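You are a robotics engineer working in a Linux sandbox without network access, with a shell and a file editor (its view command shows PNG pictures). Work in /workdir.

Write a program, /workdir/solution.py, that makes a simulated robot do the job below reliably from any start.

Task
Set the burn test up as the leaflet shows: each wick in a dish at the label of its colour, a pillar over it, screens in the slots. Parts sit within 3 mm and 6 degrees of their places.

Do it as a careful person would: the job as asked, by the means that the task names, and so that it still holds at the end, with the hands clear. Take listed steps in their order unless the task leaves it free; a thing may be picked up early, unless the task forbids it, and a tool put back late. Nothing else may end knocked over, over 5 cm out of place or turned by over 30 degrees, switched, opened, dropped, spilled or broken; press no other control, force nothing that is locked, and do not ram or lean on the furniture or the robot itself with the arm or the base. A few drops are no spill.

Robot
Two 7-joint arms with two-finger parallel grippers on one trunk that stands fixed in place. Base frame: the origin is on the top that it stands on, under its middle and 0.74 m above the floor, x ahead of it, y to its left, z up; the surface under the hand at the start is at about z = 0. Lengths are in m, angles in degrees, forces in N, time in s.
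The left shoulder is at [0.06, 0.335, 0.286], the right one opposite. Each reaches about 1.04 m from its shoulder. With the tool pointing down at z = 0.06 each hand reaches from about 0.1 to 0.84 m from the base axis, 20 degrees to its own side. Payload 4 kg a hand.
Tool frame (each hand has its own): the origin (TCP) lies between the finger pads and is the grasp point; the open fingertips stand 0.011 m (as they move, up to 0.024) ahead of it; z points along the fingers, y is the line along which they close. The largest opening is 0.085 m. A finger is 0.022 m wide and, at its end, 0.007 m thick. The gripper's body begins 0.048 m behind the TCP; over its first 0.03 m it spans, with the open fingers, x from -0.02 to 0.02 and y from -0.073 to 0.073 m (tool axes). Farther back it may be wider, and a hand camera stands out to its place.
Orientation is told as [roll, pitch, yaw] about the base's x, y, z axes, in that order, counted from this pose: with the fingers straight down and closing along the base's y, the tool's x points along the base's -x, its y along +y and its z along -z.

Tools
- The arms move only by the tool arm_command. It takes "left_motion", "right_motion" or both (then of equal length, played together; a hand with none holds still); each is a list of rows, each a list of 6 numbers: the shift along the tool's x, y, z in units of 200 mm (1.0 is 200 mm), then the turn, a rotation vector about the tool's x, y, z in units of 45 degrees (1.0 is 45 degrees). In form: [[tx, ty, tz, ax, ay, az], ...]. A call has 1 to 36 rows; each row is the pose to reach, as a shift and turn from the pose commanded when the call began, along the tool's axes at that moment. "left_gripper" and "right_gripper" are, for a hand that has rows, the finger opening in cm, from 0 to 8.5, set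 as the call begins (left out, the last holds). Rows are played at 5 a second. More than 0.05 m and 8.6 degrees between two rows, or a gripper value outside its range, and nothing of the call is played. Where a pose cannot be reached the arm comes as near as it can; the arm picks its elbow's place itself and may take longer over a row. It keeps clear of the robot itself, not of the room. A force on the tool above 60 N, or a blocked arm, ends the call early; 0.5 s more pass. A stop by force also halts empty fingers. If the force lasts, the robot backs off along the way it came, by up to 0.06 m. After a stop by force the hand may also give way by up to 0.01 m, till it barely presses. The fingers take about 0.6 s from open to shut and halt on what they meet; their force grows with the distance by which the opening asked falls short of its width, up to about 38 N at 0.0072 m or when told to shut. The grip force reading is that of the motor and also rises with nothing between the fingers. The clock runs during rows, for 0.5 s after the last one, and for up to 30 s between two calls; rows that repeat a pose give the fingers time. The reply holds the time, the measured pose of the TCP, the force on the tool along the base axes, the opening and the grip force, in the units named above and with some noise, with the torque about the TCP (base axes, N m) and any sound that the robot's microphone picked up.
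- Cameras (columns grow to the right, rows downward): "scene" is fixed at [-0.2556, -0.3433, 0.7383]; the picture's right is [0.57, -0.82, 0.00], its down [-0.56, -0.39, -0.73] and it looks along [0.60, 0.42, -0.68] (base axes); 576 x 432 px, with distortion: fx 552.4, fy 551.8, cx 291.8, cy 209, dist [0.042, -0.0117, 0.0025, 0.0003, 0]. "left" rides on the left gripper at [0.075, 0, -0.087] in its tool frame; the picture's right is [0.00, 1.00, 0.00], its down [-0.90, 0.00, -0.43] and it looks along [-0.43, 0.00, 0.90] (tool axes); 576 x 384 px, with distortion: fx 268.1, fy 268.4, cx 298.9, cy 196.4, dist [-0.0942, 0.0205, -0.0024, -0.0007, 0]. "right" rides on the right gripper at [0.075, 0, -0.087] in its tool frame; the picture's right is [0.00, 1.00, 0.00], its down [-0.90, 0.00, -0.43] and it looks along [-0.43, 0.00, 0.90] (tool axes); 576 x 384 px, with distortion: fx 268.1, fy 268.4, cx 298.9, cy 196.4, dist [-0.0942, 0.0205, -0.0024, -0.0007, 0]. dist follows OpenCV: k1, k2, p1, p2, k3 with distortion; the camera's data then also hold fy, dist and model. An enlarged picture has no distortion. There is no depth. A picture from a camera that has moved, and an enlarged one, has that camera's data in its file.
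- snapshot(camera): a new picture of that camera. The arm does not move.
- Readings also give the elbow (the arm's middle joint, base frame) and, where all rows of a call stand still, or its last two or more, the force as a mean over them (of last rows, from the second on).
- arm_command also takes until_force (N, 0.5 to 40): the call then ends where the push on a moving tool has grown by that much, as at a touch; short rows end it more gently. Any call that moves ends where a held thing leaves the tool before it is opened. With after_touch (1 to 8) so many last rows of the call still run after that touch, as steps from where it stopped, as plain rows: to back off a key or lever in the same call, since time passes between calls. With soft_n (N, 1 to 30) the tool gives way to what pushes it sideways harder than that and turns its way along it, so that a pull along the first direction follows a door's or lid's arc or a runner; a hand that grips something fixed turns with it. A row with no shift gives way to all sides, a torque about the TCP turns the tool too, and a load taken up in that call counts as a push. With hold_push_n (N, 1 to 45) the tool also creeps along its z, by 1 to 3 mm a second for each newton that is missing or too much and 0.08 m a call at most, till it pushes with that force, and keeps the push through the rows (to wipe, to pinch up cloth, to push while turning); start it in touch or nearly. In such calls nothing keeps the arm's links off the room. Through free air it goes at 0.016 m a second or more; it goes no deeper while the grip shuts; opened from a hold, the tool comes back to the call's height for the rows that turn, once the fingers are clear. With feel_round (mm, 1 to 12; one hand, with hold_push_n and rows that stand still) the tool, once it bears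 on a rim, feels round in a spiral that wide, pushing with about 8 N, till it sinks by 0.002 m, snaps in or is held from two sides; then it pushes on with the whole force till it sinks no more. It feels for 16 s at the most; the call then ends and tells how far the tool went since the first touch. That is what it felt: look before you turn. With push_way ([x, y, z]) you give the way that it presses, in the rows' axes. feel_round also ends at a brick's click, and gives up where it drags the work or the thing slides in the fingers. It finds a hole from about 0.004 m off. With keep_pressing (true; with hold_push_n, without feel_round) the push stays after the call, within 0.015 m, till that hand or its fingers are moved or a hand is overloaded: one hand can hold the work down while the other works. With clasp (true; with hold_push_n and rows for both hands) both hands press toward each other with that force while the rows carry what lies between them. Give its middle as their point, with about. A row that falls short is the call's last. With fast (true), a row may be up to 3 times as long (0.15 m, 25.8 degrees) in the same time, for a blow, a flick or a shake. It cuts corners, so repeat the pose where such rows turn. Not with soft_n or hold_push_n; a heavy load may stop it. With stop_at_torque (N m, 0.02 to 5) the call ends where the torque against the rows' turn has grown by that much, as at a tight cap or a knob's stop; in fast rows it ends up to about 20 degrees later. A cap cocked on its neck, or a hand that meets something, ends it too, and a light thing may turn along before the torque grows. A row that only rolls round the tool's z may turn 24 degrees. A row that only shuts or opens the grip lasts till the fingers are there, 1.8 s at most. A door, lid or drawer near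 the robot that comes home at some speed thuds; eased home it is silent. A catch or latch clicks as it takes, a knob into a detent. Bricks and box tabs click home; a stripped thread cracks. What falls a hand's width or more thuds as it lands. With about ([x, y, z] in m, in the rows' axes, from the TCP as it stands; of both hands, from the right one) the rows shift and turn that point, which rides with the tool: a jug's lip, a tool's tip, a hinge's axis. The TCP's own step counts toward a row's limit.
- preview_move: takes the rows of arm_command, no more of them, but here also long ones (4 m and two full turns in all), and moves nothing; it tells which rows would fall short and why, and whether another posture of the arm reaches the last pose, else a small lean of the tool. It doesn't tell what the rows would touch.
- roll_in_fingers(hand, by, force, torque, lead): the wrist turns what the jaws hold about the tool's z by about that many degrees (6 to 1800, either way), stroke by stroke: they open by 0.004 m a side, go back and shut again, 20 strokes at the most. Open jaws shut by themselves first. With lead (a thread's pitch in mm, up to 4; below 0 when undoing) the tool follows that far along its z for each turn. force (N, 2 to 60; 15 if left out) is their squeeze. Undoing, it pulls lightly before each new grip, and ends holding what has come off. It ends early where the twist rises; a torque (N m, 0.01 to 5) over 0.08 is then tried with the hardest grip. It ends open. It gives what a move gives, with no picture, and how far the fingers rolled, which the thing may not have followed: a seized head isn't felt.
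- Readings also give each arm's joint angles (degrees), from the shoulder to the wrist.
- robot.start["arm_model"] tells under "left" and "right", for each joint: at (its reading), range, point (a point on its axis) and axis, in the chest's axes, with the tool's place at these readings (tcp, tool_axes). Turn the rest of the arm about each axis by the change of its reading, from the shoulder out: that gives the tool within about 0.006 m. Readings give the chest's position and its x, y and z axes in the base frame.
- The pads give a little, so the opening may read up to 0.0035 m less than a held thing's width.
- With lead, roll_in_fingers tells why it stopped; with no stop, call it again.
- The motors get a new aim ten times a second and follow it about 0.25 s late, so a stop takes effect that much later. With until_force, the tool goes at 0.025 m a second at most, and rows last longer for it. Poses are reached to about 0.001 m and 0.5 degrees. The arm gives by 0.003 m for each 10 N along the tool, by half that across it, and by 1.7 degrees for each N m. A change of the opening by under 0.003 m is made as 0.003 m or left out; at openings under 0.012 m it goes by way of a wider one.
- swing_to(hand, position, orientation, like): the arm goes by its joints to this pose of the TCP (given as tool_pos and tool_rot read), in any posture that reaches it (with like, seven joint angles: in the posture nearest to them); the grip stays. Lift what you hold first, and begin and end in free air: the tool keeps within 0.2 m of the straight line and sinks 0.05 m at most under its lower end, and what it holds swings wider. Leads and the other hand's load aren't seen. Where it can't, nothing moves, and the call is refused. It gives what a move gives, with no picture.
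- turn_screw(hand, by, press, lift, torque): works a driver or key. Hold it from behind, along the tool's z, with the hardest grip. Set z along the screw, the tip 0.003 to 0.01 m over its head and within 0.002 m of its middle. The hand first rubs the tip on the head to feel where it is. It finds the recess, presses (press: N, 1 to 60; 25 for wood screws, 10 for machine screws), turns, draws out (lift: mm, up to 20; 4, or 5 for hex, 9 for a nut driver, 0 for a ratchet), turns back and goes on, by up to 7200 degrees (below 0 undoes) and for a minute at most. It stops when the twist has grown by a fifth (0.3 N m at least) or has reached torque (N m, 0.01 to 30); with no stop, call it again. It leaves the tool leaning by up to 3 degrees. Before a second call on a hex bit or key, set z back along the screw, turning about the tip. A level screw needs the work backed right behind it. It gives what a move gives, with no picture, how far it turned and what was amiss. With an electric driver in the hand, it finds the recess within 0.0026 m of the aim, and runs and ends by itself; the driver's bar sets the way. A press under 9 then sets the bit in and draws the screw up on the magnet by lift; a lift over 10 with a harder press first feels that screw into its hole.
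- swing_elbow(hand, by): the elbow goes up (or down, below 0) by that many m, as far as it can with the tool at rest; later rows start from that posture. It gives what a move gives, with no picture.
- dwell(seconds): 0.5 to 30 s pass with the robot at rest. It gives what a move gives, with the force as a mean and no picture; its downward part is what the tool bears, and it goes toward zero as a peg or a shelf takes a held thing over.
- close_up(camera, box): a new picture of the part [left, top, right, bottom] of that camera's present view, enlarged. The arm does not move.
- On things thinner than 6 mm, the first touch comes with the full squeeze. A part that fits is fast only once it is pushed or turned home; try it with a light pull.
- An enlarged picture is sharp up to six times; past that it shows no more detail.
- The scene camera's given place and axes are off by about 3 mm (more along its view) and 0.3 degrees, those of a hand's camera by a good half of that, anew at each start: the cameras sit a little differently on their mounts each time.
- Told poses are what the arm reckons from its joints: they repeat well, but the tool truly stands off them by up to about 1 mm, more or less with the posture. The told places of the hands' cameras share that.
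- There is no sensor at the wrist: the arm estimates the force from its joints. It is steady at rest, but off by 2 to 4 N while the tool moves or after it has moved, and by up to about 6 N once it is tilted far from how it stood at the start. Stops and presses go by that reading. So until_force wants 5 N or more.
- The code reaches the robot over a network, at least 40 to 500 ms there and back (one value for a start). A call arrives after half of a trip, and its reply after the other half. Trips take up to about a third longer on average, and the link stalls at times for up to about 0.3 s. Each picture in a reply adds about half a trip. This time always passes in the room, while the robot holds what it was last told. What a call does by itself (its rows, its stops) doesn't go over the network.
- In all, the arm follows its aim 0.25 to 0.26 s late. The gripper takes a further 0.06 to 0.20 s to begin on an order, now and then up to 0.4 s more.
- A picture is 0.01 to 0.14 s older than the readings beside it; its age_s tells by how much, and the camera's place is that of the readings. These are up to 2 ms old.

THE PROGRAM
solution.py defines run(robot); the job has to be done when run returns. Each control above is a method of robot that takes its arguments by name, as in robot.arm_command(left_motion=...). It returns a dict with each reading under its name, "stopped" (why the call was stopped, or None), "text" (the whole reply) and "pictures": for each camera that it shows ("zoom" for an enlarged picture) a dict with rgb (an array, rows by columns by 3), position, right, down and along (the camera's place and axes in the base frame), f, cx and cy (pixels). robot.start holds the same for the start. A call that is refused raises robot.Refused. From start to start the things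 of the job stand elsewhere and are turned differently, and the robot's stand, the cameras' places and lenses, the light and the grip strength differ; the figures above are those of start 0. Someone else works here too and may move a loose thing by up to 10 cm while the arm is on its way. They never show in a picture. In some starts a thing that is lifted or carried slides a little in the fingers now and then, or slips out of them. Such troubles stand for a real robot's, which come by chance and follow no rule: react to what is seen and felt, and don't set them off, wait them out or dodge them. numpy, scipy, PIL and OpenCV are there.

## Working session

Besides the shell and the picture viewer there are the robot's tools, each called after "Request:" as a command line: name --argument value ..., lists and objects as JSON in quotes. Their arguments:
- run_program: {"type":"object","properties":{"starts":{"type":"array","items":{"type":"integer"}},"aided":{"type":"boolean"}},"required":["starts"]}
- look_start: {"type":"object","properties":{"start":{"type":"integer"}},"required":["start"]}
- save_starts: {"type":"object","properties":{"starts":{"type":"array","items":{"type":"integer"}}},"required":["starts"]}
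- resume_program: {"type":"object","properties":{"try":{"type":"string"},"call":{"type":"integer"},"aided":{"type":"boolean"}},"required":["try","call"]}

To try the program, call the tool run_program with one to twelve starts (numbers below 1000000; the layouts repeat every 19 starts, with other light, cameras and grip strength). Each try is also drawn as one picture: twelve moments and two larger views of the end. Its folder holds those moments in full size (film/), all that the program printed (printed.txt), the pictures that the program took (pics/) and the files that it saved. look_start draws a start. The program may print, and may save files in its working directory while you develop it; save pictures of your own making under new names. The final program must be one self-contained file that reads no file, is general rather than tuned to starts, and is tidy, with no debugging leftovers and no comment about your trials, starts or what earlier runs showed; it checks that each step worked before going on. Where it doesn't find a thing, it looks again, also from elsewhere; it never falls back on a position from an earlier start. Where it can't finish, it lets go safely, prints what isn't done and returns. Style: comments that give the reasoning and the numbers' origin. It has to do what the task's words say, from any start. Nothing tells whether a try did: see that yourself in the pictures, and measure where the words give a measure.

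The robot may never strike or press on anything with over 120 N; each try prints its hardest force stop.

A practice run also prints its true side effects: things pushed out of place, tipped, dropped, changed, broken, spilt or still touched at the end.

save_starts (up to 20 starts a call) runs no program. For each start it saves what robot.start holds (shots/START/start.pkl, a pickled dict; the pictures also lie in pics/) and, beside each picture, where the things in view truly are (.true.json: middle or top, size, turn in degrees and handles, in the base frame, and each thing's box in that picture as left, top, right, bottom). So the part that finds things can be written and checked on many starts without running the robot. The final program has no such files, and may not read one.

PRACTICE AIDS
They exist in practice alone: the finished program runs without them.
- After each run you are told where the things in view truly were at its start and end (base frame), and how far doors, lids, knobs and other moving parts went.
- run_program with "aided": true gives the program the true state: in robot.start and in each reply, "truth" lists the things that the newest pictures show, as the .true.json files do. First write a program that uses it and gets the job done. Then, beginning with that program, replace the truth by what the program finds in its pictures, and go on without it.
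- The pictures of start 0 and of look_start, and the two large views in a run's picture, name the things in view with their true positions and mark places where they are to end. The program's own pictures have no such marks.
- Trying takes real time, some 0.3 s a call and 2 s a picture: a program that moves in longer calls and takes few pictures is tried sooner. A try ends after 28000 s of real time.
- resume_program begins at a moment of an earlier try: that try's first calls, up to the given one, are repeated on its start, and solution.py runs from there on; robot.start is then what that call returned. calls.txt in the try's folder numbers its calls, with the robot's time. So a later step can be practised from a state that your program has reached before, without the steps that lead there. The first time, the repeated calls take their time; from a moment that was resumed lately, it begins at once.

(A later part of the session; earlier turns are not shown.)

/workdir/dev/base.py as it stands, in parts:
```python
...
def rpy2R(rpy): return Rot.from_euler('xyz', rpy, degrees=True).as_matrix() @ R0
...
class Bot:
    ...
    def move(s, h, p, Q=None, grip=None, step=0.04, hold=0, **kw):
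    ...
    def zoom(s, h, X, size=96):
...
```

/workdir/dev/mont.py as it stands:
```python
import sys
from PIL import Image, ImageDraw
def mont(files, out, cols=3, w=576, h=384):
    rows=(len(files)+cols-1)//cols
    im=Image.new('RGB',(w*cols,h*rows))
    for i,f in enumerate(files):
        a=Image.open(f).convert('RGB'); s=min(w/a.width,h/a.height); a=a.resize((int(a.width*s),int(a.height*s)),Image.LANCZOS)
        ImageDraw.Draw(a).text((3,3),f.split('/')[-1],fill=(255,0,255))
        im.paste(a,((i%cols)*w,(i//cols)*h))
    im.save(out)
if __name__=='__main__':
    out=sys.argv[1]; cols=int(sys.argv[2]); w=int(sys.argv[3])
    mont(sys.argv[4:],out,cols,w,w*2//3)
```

```bash
cd /workdir; grep ^move runs/004_start0/printed.txt; ls runs/004_start0/pics/*.png | tail -n +4 > /tmp/l; python3 dev/mont.py view/a.png 3 576 $(head -9 /tmp/l);  python3 dev/mont.py view/b.png 3 576 $(tail -n +10 /tmp/l)
```

```text
move left [0.4 0.1 0.3] [  0. -50.   0.] -> [0.3996, 0.0996, 0.3002] [-0.1, -50.1, 0.2] F [-2.9, -0.3, -0.2] gap 0.0851 0.1 q [21.6, 4.9, -46.5, 127.8, 70.8, 52.5, 63.9] None t 2.9 [] 1.8
move left [0.33 0.17 0.12] [0. 0. 0.] -> [0.3302, 0.1699, 0.12] [-0.3, 0.0, 0.1] F [-0.2, 0.9, -1.2] gap 0.0851 0.1 q [-2.1, 23.9, -41.6, 125.4, 25.1, 38.7, 122.9] None t 6.3 [] 1.6
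move left [0.36  0.323 0.1  ] [0. 0. 0.] -> [0.3596, 0.3231, 0.1003] [-0.1, 0.2, 0.0] F [-1.1, 0.8, 0.2] gap 0.0851 0.0 q [-30.3, 25.7, -40.6, 129.0, 29.5, 34.7, 147.6] None t 9.2 [] 1.3
move left [0.42  0.323 0.1  ] [0. 0. 0.] -> [0.4202, 0.3228, 0.0998] [-0.1, 0.2, 0.0] F [-1.4, 0.9, 0.3] gap 0.0851 0.1 q [-27.7, 31.5, -39.4, 118.4, 30.5, 40.5, 148.5] None t 11.2 [] 1.0
move left [0.283 0.426 0.12 ] [0. 0. 0.] -> [0.2828, 0.4258, 0.1199] [-0.1, 0.1, 0.0] F [-0.4, 0.3, -2.3] gap 0.0851 0.1 q [-68.5, 19.5, -54.9, 136.5, 28.0, 35.4, 171.7] None t 13.8 [] 1.5
move left [0.38  0.495 0.1  ] [0. 0. 0.] -> [0.3798, 0.4951, 0.0995] [-0.1, 0.2, 0.0] F [-0.5, 0.8, -3.3] gap 0.0851 0.0 q [-65.1, 37.7, -54.5, 118.2, 43.1, 46.7, 164.3] None t 16.6 [] 1.3
move right [ 0.33  -0.145  0.16 ] [0. 0. 0.] -> [0.3297, -0.145, 0.1604] [0.0, 0.0, 0.1] F [0.3, 1.0, 1.0] gap 0.0851 0.0 q [-11.6, 26.8, -61.5, 119.3, 30.6, 51.3, 112.7] None t 19.9 [] 1.5
move right [ 0.4   -0.145  0.16 ] [ 0.  0. 90.] -> [0.4002, -0.1449, 0.1605] [-0.1, 0.0, 89.8] F [-0.5, 1.1, 0.4] gap 0.0851 0.1 q [-17.2, 68.5, -101.6, 109.0, 66.1, 93.3, 175.1] None t 24.4 [] 2.2
move right [ 0.24  -0.145  0.16 ] [0. 0. 0.] -> [0.2407, -0.1448, 0.1604] [0.1, 0.0, -0.2] F [-0.1, 0.7, 0.7] gap 0.0851 0.0 q [-16.4, 40.1, -93.2, 130.0, 46.7, 62.2, 75.9] None t 28.4 [] 2.1
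move right [ 0.24  -0.195  0.16 ] [0. 0. 0.] -> [0.24, -0.1946, 0.1594] [0.1, 0.0, -0.2] F [0.3, 0.7, 0.5] gap 0.0851 0.1 q [-28.7, 42.0, -100.5, 134.9, 47.1, 63.9, 79.3] None t 30.5 [] 1.0
move right [ 0.2   -0.195  0.1  ] [0. 0. 0.] -> [0.2019, -0.1946, 0.1027] [0.0, -0.1, -0.2] F [-0.5, -0.1, 0.3] gap 0.0851 0.2 q [-15.0, 39.9, -86.8, 145.3, 57.5, 49.5, 63.3] None t 31.6 [] 1.0
```

View /workdir/view/a.png

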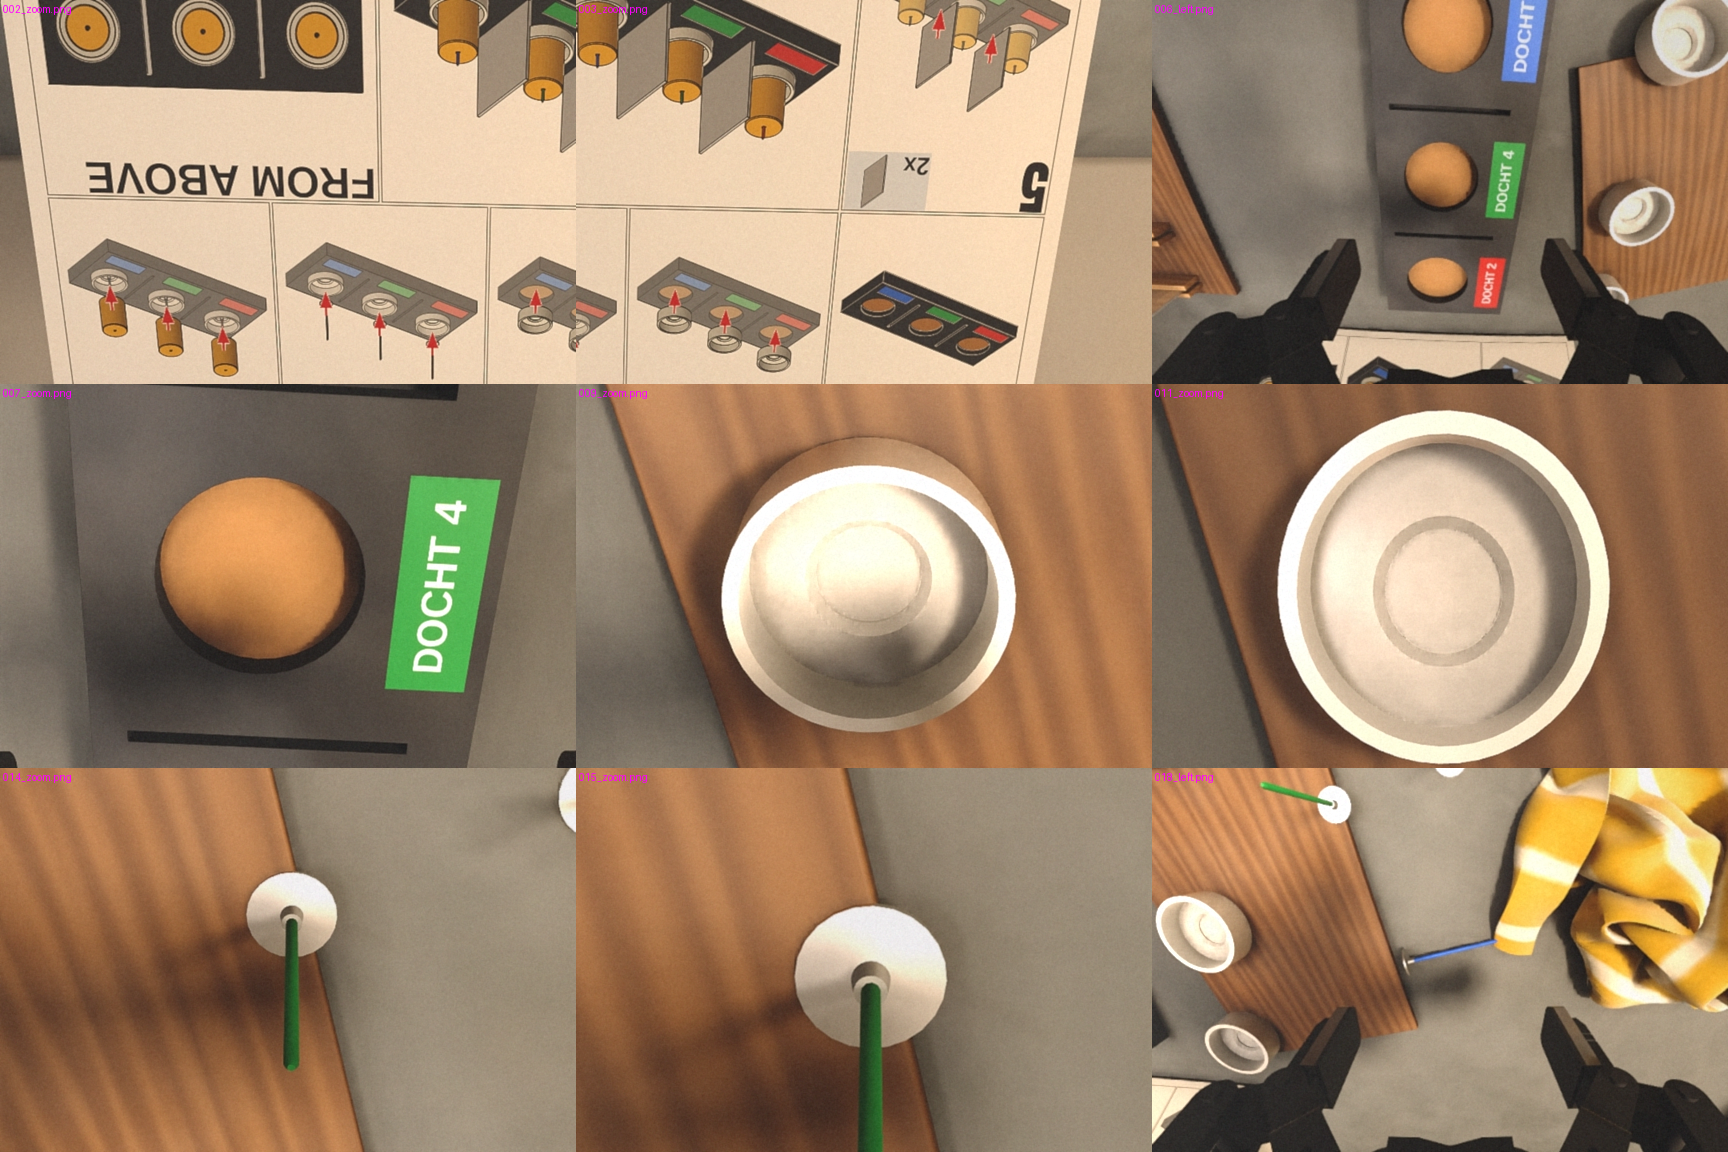

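View /workdir/view/b.png

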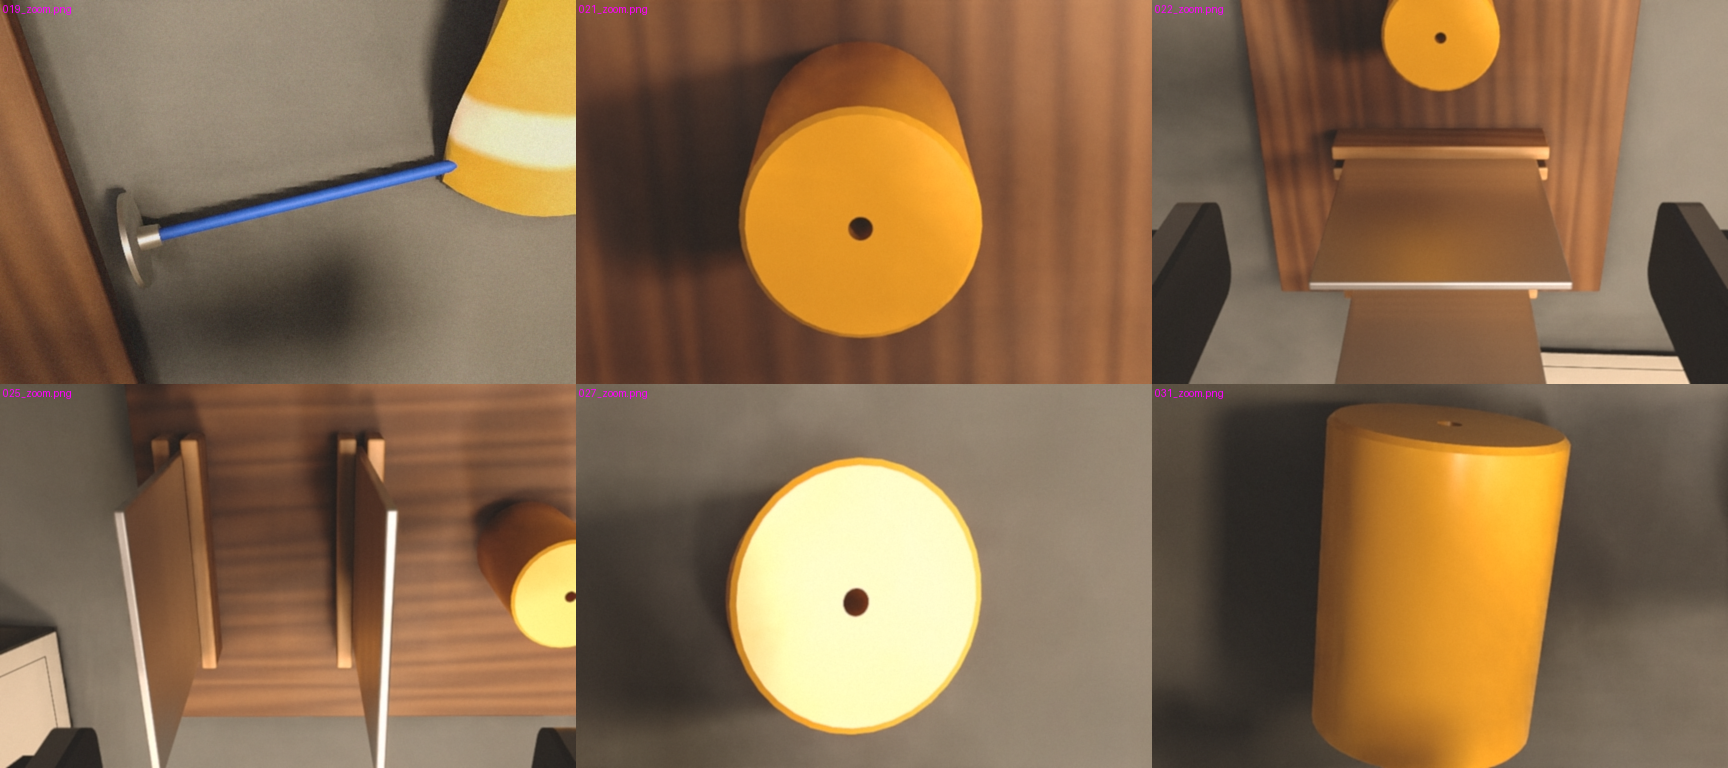

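```bash
cd /workdir && sed -i "s/        print('zoom', box.*/        pass/" dev/base.py && cat > dev/ex1.py <<'EOF'
def tru(robot,cam='scene'):
    r=robot.snapshot(camera=cam)
    for t in r['truth']:
        if any(k in t['name'] for k in ('dish','wick','pillar','draught','slab')): print('   ',t['name'],t['centre'],t['yaw'],t['tilt'],t['foot_top_z'])
def run(robot):
    b = Bot(robot)
    D=rpy2R([0,0,0])
    # slab from straight above
    b.move('left', [0.328+0.075,0.17,0.16], D,hold=2)
    for x in (0.238,0.328,0.418):
        b.move('left', [x+0.04,0.17,0.10], D,hold=2)
        b.zoom('left',[x,0.17,0.024],240)
    b.move('left', [0.40,0.17,0.12], D,hold=2)
    b.zoom('left',[0.37,0.17,0.024],140)
    b.move('left', [0.25,0.17,0.12], D,hold=2)
    b.zoom('left',[0.33,0.17,0.024],140)
    b.move('left', [0.35,0.35,0.2], D,hold=2)
    # pillar
    b.move('right', [0.318,-0.145,0.16], rpy2R([0,0,0]),hold=2,grip=6.0)
    robot.snapshot(camera='right')
    b.move('right', [0.318,-0.145,0.055], rpy2R([0,0,0]),hold=2,grip=6.0)
    robot.snapshot(camera='right')
    b.move('right', [0.318,-0.145,0.055], rpy2R([0,0,0]),hold=2,grip=3.0)
    robot.snapshot(camera='right')
    b.move('right', [0.318,-0.145,0.20], rpy2R([0,0,0]),hold=2)
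    robot.snapshot(camera='right')
    b.move('right', [0.35,-0.0,0.25], rpy2R([70,0,0]),hold=2)
    b.move('left', [0.40,0.20,0.22], rpy2R([0,0,-90]),hold=2)
    b.move('left', [0.35,0.17,0.18], rpy2R([0,-70,-90]),hold=2)
    robot.snapshot(camera='left')
    b.zoom('left',[0.35,0.03,0.24],120)
    b.zoom('left',[0.35,-0.03,0.26],300)
    b.move('left', [0.35,0.17,0.23], rpy2R([0,-70,-90]),hold=2)
    b.zoom('left',[0.35,0.03,0.24],120)
    tru(robot)
    b.move('right', [0.35,-0.05,0.25], rpy2R([0,0,0]),hold=2)
    b.move('left', [0.35,0.17,0.20], rpy2R([0,-65,-90]),hold=2)
    b.zoom('left',[0.35,-0.05,0.30],400)
    b.move('right', [0.35,-0.05,0.25], rpy2R([0,0,-90]),hold=2)
    b.zoom('left',[0.35,-0.05,0.30],400)
    b.move('right', [0.318,-0.145,0.20], rpy2R([0,0,0]),hold=2)
    b.move('right', [0.318,-0.145,0.055], rpy2R([0,0,0]),hold=2)
    b.move('right', [0.318,-0.145,0.055], rpy2R([0,0,0]),hold=2,grip=6)
    b.move('right', [0.318,-0.145,0.20], rpy2R([0,0,0]),hold=2)
    b.move('right', [0.35,-0.05,0.25], rpy2R([0,0,-90]),hold=2,grip=8.5)
    for g in (8.5,6,4,2,0):
        b.move('right', [0.35,-0.05,0.25], rpy2R([0,0,-90]),hold=2,grip=g)
        b.zoom('left',[0.35,-0.05,0.30],300)
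        robot.snapshot(camera='right')
    b.move('right', [0.35,-0.05,0.25], rpy2R([0,0,0]),hold=2,grip=8.5)
    b.zoom('left',[0.35,-0.05,0.30],300)
    b.zoom('left',[0.35,-0.05,0.40],500)
EOF
cat dev/base.py dev/ex1.py > solution.py
```

```text
(no output)
```

Request:
run_program --starts '[0]' --aided true

```text
start 0: the program ran to its end; ended at 75 s after 57 calls; force stops 0; side effects: bt wick2 broken; bt left is still touched; bt wick2 is still touched; pressed on wallx- with the arm or base; picture: runs/005_start0/film.png
truly, at the start (base frame, m): burn test slab middle [0.328, 0.17, 0.012], turned 177.0 degrees; drip dish middle [0.231, 0.321, 0.018], turned 84.0 degrees; red test wick middle [0.258, 0.494, 0.034], turned -123.0 degrees; test pillar middle [0.167, -0.122, 0.026], turned 101.0 degrees; drip dish middle [0.358, 0.323, 0.019], turned -77.0 degrees; green test wick middle [0.283, 0.426, 0.043], turned 118.0 degrees; test pillar middle [0.179, -0.195, 0.019], turned 84.0 degrees; drip dish middle [0.458, 0.316, 0.019], turned 89.0 degrees; blue test wick middle [0.378, 0.495, 0.008], turned 17.0 degrees; test pillar middle [0.318, -0.145, 0.035], turned -90.0 degrees; draught screen middle [0.384, -0.145, 0.057], turned -90.0 degrees; draught screen middle [0.449, -0.145, 0.057], turned -90.0 degrees; burn test leaflet middle [0.62, 0.099, 0.133], turned -92.0 degrees; screen board middle [0.35, -0.145, 0.014], turned -90.0 degrees; dish board middle [0.349, 0.362, 0.005], turned -77.0 degrees; green t-shirt middle [0.344, -0.393, 0.036], its own corners (two of the hem, then the upper outer ends) [[0.264, -0.39, 0.003], [0.34, -0.371, 0.002], [0.362, -0.493, 0.001], [0.285, -0.322, 0.003]], the middle of its top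 edge [0.438, -0.446, 0.002], 18% lying open
truly, at the end (base frame, m): burn test slab middle [0.328, 0.17, 0.012], turned 177.0 degrees; drip dish middle [0.226, 0.319, 0.02], turned 83.0 degrees; red test wick middle [0.258, 0.494, 0.034], turned -123.0 degrees; test pillar middle [0.167, -0.122, 0.026], turned 101.0 degrees; drip dish middle [0.358, 0.322, 0.026], turned -77.0 degrees; green test wick middle [0.272, 0.466, 0.006], turned -140.0 degrees; test pillar middle [0.179, -0.195, 0.019], turned 84.0 degrees; drip dish middle [0.458, 0.315, 0.028], turned 88.0 degrees; test pillar middle [0.259, -0.118, 0.035], turned -85.0 degrees; draught screen middle [0.384, -0.145, 0.057], turned -90.0 degrees; draught screen middle [0.449, -0.145, 0.057], turned -90.0 degrees; dish board middle [0.351, 0.359, 0.009], turned -76.0 degrees; screen board middle [0.35, -0.145, 0.014], turned -90.0 degrees; burn test leaflet middle [0.62, 0.099, 0.133], turned -92.0 degrees; green t-shirt middle [0.344, -0.393, 0.036], its own corners (two of the hem, then the upper outer ends) [[0.264, -0.39, 0.003], [0.34, -0.371, 0.002], [0.362, -0.493, 0.001], [0.285, -0.322, 0.003]], the middle of its top edge [0.438, -0.446, 0.002], 18% lying open
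77, -0.1452, 0.2003] [0.3, -0.1, -0.2] F [0.0, 1.5, 0.7] gap 0.03 0.1 q [-11.7, 17.3, -57.6, 117.1, 17.7, 54.6, 124.7] None t 49.4 [] 4.3
move right [ 0.318 -0.145  0.055] [0. 0. 0.] -> [0.3176, -0.1453, 0.0555] [0.3, 0.0, -0.2] F [0.6, 1.3, 0.5] gap 0.03 0.1 q [8.4, 34.0, -36.3, 129.0, 42.4, 29.1, 101.5] None t 51.4 [] 2.4
move right [ 0.318 -0.145  0.055] [0. 0. 0.] -> [0.3178, -0.1454, 0.055] [-0.1, -0.1, -0.2] F [-0.4, 0.1, 1.4] gap 0.0599 0.1 q [8.9, 34.1, -36.1, 128.8, 42.5, 29.4, 101.1] None t 53.3 [] 2.5
move right [ 0.318 -0.145  0.2  ] [0. 0. 0.] -> [0.3174, -0.145, 0.2003] [-0.1, -0.1, -0.2] F [-0.1, 0.2, -0.1] gap 0.0599 0.1 q [-11.6, 17.7, -58.3, 116.9, 18.6, 55.1, 123.5] None t 55.3 [] 2.6
move right [ 0.35 -0.05  0.25] [  0.   0. -90.] -> [0.3496, -0.0505, 0.2503] [0.0, 0.0, -90.1] F [-0.6, 0.4, 0.1] gap 0.0851 0.2 q [17.9, 19.7, -34.9, 97.5, 12.1, 66.7, 33.9] None t 58.9 [] 4.5
move right [ 0.35 -0.05  0.25] [  0.   0. -90.] -> [0.3495, -0.0505, 0.2504] [0.0, 0.0, -90.0] F [-0.7, 0.4, 0.1] gap 0.0851 0.1 q [17.9, 19.7, -34.9, 97.5, 12.1, 66.7, 33.9] None t 60.3 [] 1.8
refused [137, 239, 437, 439] 439 is not a number from 0 to 384
move right [ 0.35 -0.05  0.25] [  0.   0. -90.] -> [0.3494, -0.0507, 0.2505] [0.1, 0.1, -90.1] F [-0.7, 0.4, 0.0] gap 0.0599 0.1 q [17.8, 19.6, -34.9, 97.6, 12.1, 66.6, 33.9] None t 62.8 [] 2.2
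refused [137, 239, 437, 439] 439 is not a number from 0 to 384
move right [ 0.35 -0.05  0.25] [  0.   0. -90.] -> [0.3496, -0.0506, 0.2499] [0.1, 0.1, -90.1] F [-1.3, 0.0, 0.6] gap 0.04 0.2 q [17.8, 19.7, -34.9, 97.6, 12.1, 66.4, 33.9] None t 65.1 [] 2.1
refused [137, 239, 437, 439] 439 is not a number from 0 to 384
move right [ 0.35 -0.05  0.25] [  0.   0. -90.] -> [0.3495, -0.0507, 0.2501] [0.1, 0.2, -90.1] F [-1.1, -0.1, 0.5] gap 0.02 0.0 q [17.8, 19.6, -34.9, 97.7, 12.1, 66.4, 34.0] None t 67.4 [] 2.1
refused [137, 239, 437, 439] 439 is not a number from 0 to 384
move right [ 0.35 -0.05  0.25] [  0.   0. -90.] -> [0.3503, -0.0504, 0.2503] [0.2, 0.2, -90.1] F [-1.1, 0.0, -0.3] gap 0.0 28.7 q [17.8, 19.6, -34.9, 97.6, 12.1, 66.4, 34.0] None t 69.7 [] 2.3
refused [137, 239, 437, 439] 439 is not a number from 0 to 384
move right [ 0.35 -0.05  0.25] [0. 0. 0.] -> [0.3501, -0.0507, 0.2503] [0.1, -0.1, 0.2] F [-0.7, 1.5, 1.4] gap 0.0847 0.1 q [4.4, 25.8, -56.8, 97.2, 22.9, 69.4, 113.5] None t 74.0 [] 4.7
refused [137, 239, 437, 439] 439 is not a number from 0 to 384
refused [40, 256, 540, 589] 589 is not a number from 0 to 384
```

```bash
cd /workdir; cut -c1-230 runs/005_start0/printed.txt | head -40; ls runs/005_start0/pics/*.png | tail -n +4 > /tmp/l; wc -l /tmp/l; python3 dev/mont.py view/a.png 4 432 $(head -16 /tmp/l)
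```

```text
move left [0.403 0.17  0.16 ] [0. 0. 0.] -> [0.4028, 0.1701, 0.1599] [0.0, 0.0, 0.0] F [-0.6, -0.9, 0.4] gap 0.0851 0.1 q [0.9, 23.8, -32.0, 111.1, 16.3, 49.5, 138.6] None t 1.9 [] 1.2
move left [0.278 0.17  0.1  ] [0. 0. 0.] -> [0.2782, 0.1698, 0.1005] [0.0, 0.0, 0.0] F [0.6, 0.4, -1.3] gap 0.0851 0.1 q [11.2, 20.3, -30.8, 134.2, 21.0, 29.8, 121.1] None t 3.9 [] 1.2
move left [0.368 0.17  0.1  ] [0. 0. 0.] -> [0.3681, 0.1705, 0.1004] [0.0, 0.0, 0.0] F [-2.7, -0.8, -1.1] gap 0.0851 0.0 q [5.7, 27.2, -28.5, 121.2, 21.5, 36.4, 130.8] None t 6.1 [] 1.1
move left [0.458 0.17  0.1  ] [0. 0. 0.] -> [0.4578, 0.1701, 0.1003] [0.0, 0.0, 0.0] F [0.4, 0.5, -0.5] gap 0.0851 0.1 q [2.5, 35.0, -28.2, 106.1, 22.8, 44.5, 137.2] None t 8.3 [] 1.1
move left [0.4  0.17 0.12] [0. 0. 0.] -> [0.3996, 0.17, 0.1204] [0.0, -0.1, 0.0] F [-0.9, 0.0, -3.0] gap 0.0851 0.1 q [2.4, 27.9, -30.8, 114.8, 20.7, 42.7, 134.2] None t 10.3 [] 1.0
move left [0.25 0.17 0.12] [0. 0. 0.] -> [0.2503, 0.1699, 0.1202] [0.0, 0.0, 0.0] F [-1.5, -0.1, -0.6] gap 0.0851 0.0 q [10.4, 14.8, -34.7, 136.1, 15.7, 32.6, 122.5] None t 12.7 [] 1.2
move left [0.35 0.35 0.2 ] [0. 0. 0.] -> [0.35, 0.35, 0.2005] [0.0, 0.0, 0.0] F [-1.7, 0.7, 0.4] gap 0.0851 0.0 q [-41.9, 9.2, -42.2, 121.2, 7.8, 52.2, 175.2] None t 15.8 [] 1.5
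move right [ 0.318 -0.145  0.16 ] [0. 0. 0.] -> [0.3176, -0.1451, 0.1604] [0.0, 0.0, 0.1] F [-0.8, 2.1, 0.7] gap 0.0603 0.1 q [-11.6, 25.6, -62.2, 121.0, 29.8, 50.4, 112.0] None t 18.1 [] 1.3
move right [ 0.318 -0.145  0.055] [0. 0. 0.] -> [0.3176, -0.1451, 0.055] [0.0, 0.0, 0.1] F [-0.9, 0.8, 1.1] gap 0.0599 0.0 q [4.0, 36.7, -43.5, 128.6, 49.2, 32.9, 94.7] None t 20.4 [] 1.4
move right [ 0.318 -0.145  0.055] [0. 0. 0.] -> [0.3178, -0.1451, 0.055] [0.0, 0.0, 0.1] F [-0.9, 0.8, 1.1] gap 0.03 0.0 q [4.0, 36.7, -43.5, 128.6, 49.2, 32.9, 94.7] None t 22.6 [] 1.0
move right [ 0.318 -0.145  0.2  ] [0. 0. 0.] -> [0.3173, -0.1448, 0.2002] [0.0, -0.1, 0.1] F [-0.8, 0.9, -0.3] gap 0.03 0.0 q [-17.2, 21.7, -67.6, 116.8, 24.1, 56.9, 117.4] None t 25.0 [] 1.2
move right [ 0.35 -0.    0.25] [70.  0.  0.] -> [0.3315, -0.0724, 0.2242] [32.3, -1.6, 1.1] F [0.7, 0.2, 0.5] gap 0.03 0.0 q [-41.8, 31.1, -83.9, 124.5, 10.7, 31.0, 138.2] stopped in row 6 (right hand): the arm was blocked (upper 
move left [0.4  0.2  0.22] [  0.   0. -90.] -> [0.4002, 0.1995, 0.2207] [0.0, 0.1, -90.0] F [0.0, -0.5, -0.9] gap 0.0851 0.0 q [-21.5, 72.8, -118.3, 107.0, 63.7, 110.4, 175.4] None t 31.7 [] 2.1
move left [0.35 0.17 0.18] [ -0. -70. -90.] -> [0.3694, 0.1851, 0.2078] [3.0, -54.9, -91.4] F [-0.8, -1.5, -0.2] gap 0.0851 0.2 q [-21.4, 120.1, -172.3, 128.4, 71.8, 116.4, 175.4] stopped in row 9 (left hand): the arm was blocked 
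refused [130, 195, 430, 395] 395 is not a number from 0 to 384
move left [0.35 0.17 0.23] [ -0. -70. -90.] -> [0.3617, 0.1792, 0.2185] [3.2, -59.6, -91.6] F [-0.6, -0.5, 1.3] gap 0.0851 0.0 q [-20.8, 122.0, -175.4, 129.8, 70.9, 114.2, 174.9] None t 37.2 [] 1.2
    burn test slab [0.328, 0.17, 0.012] 177.0 0 [0.0, 0.024]
    drip dish [0.231, 0.319, 0.017] 82.0 18 [-0.003, 0.038]
    red test wick [0.258, 0.494, 0.034] -123.0 0 [0.0, 0.068]
    test pillar [0.167, -0.122, 0.026] 101.0 0 [0.0, 0.052]
    drip dish [0.358, 0.321, 0.019] -77.0 0 [0.009, 0.029]
    green test wick [0.283, 0.424, 0.043] 118.0 0 [0.009, 0.077]
    test pillar [0.179, -0.195, 0.019] 84.0 90 [-0.008, 0.045]
    drip dish [0.459, 0.314, 0.019] 88.0 0 [0.009, 0.029]
    test pillar [0.259, -0.118, 0.035] -85.0 0 [0.009, 0.061]
    draught screen [0.384, -0.145, 0.057] -90.0 2 [0.009, 0.104]
    draught screen [0.449, -0.145, 0.057] -90.0 2 [0.009, 0.104]
    dish board [0.351, 0.359, 0.005] -76.0 0 [0.0, 0.009]
move right [ 0.35 -0.05  0.25] [0. 0. 0.] -> [0.3498, -0.0503, 0.2506] [0.1, 0.0, 0.0] F [0.1, 0.0, 1.7] gap 0.03 0.0 q [3.7, 26.3, -58.1, 97.1, 23.6, 69.8, 112.6] None t 40.3 [] 2.0
move left [0.35 0.17 0.2 ] [  0. -65. -90.] -> [0.3623, 0.1831, 0.1933] [3.3, -54.4, -91.6] F [-0.6, -1.5, 0.4] gap 0.0851 0.0 q [-20.7, 122.2, -173.0, 130.6, 72.1, 117.6, 175.0] None t 41.6 [] 1.5
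refused [87, 205, 487, 472] 472 is not a number from 0 to 384
move right [ 0.35 -0.05  0.25] [  0.   0. -90.] -> [0.3496, -0.0502, 0.2505] [0.0, 0.1, -89.9] F [-0.5, 0.5, 1.5] gap 0.03 0.2 q [17.7, 19.7, -35.1, 97.5, 12.2, 66.6, 34.0] None t 45.5 [] 4.2
refused [87, 206, 487, 472] 472 is not a number from 0 to 384
move right [ 0.318 -0.145  0.2  ] [0. 0. 0.] -> [0.3177, -0.1452, 0.2003] [0.3, -0.1, -0.2] F [0.0, 1.5, 0.7] gap 0.03 0.1 q [-11.7, 17.3, -57.6, 117.1, 17.7, 54.6, 124.7] None t 49.4 [] 4.3
move right [ 0.318 -0.145  0.055] [0. 0. 0.] -> [0.3176, -0.1453, 0.0555] [0.3, 0.0, -0.2] F [0.6, 1.3, 0.5] gap 0.03 0.1 q [8.4, 34.0, -36.3, 129.0, 42.4, 29.1, 101.5] None t 51.4 [] 2.4
move right [ 0.318 -0.145  0.055] [0. 0. 0.] -> [0.3178, -0.1454, 0.055] [-0.1, -0.1, -0.2] F [-0.4, 0.1, 1.4] gap 0.0599 0.1 q [8.9, 34.1, -36.1, 128.8, 42.5, 29.4, 101.1] None t 53.3 [] 2.5
move right [ 0.318 -0.145  0.2  ] [0. 0. 0.] -> [0.3174, -0.145, 0.2003] [-0.1, -0.1, -0.2] F [-0.1, 0.2, -0.1] gap 0.0599 0.1 q [-11.6, 17.7, -58.3, 116.9, 18.6, 55.1, 123.5] None t 55.3 [] 2.6
move right [ 0.35 -0.05  0.25] [  0.   0. -90.] -> [0.3496, -0.0505, 0.2503] [0.0, 0.0, -90.1] F [-0.6, 0.4, 0.1] gap 0.0851 0.2 q [17.9, 19.7, -34.9, 97.5, 12.1, 66.7, 33.9] None t 58.9 [] 4.5
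move right [ 0.35 -0.05  0.25] [  0.   0. -90.] -> [0.3495, -0.0505, 0.2504] [0.0, 0.0, -90.0] F [-0.7, 0.4, 0.1] gap 0.0851 0.1 q [17.9, 19.7, -34.9, 97.5, 12.1, 66.7, 33.9] None t 60.3 [] 1.8
refused [137, 239, 437, 439] 439 is not a number from 0 to 384
18 /tmp/l
```

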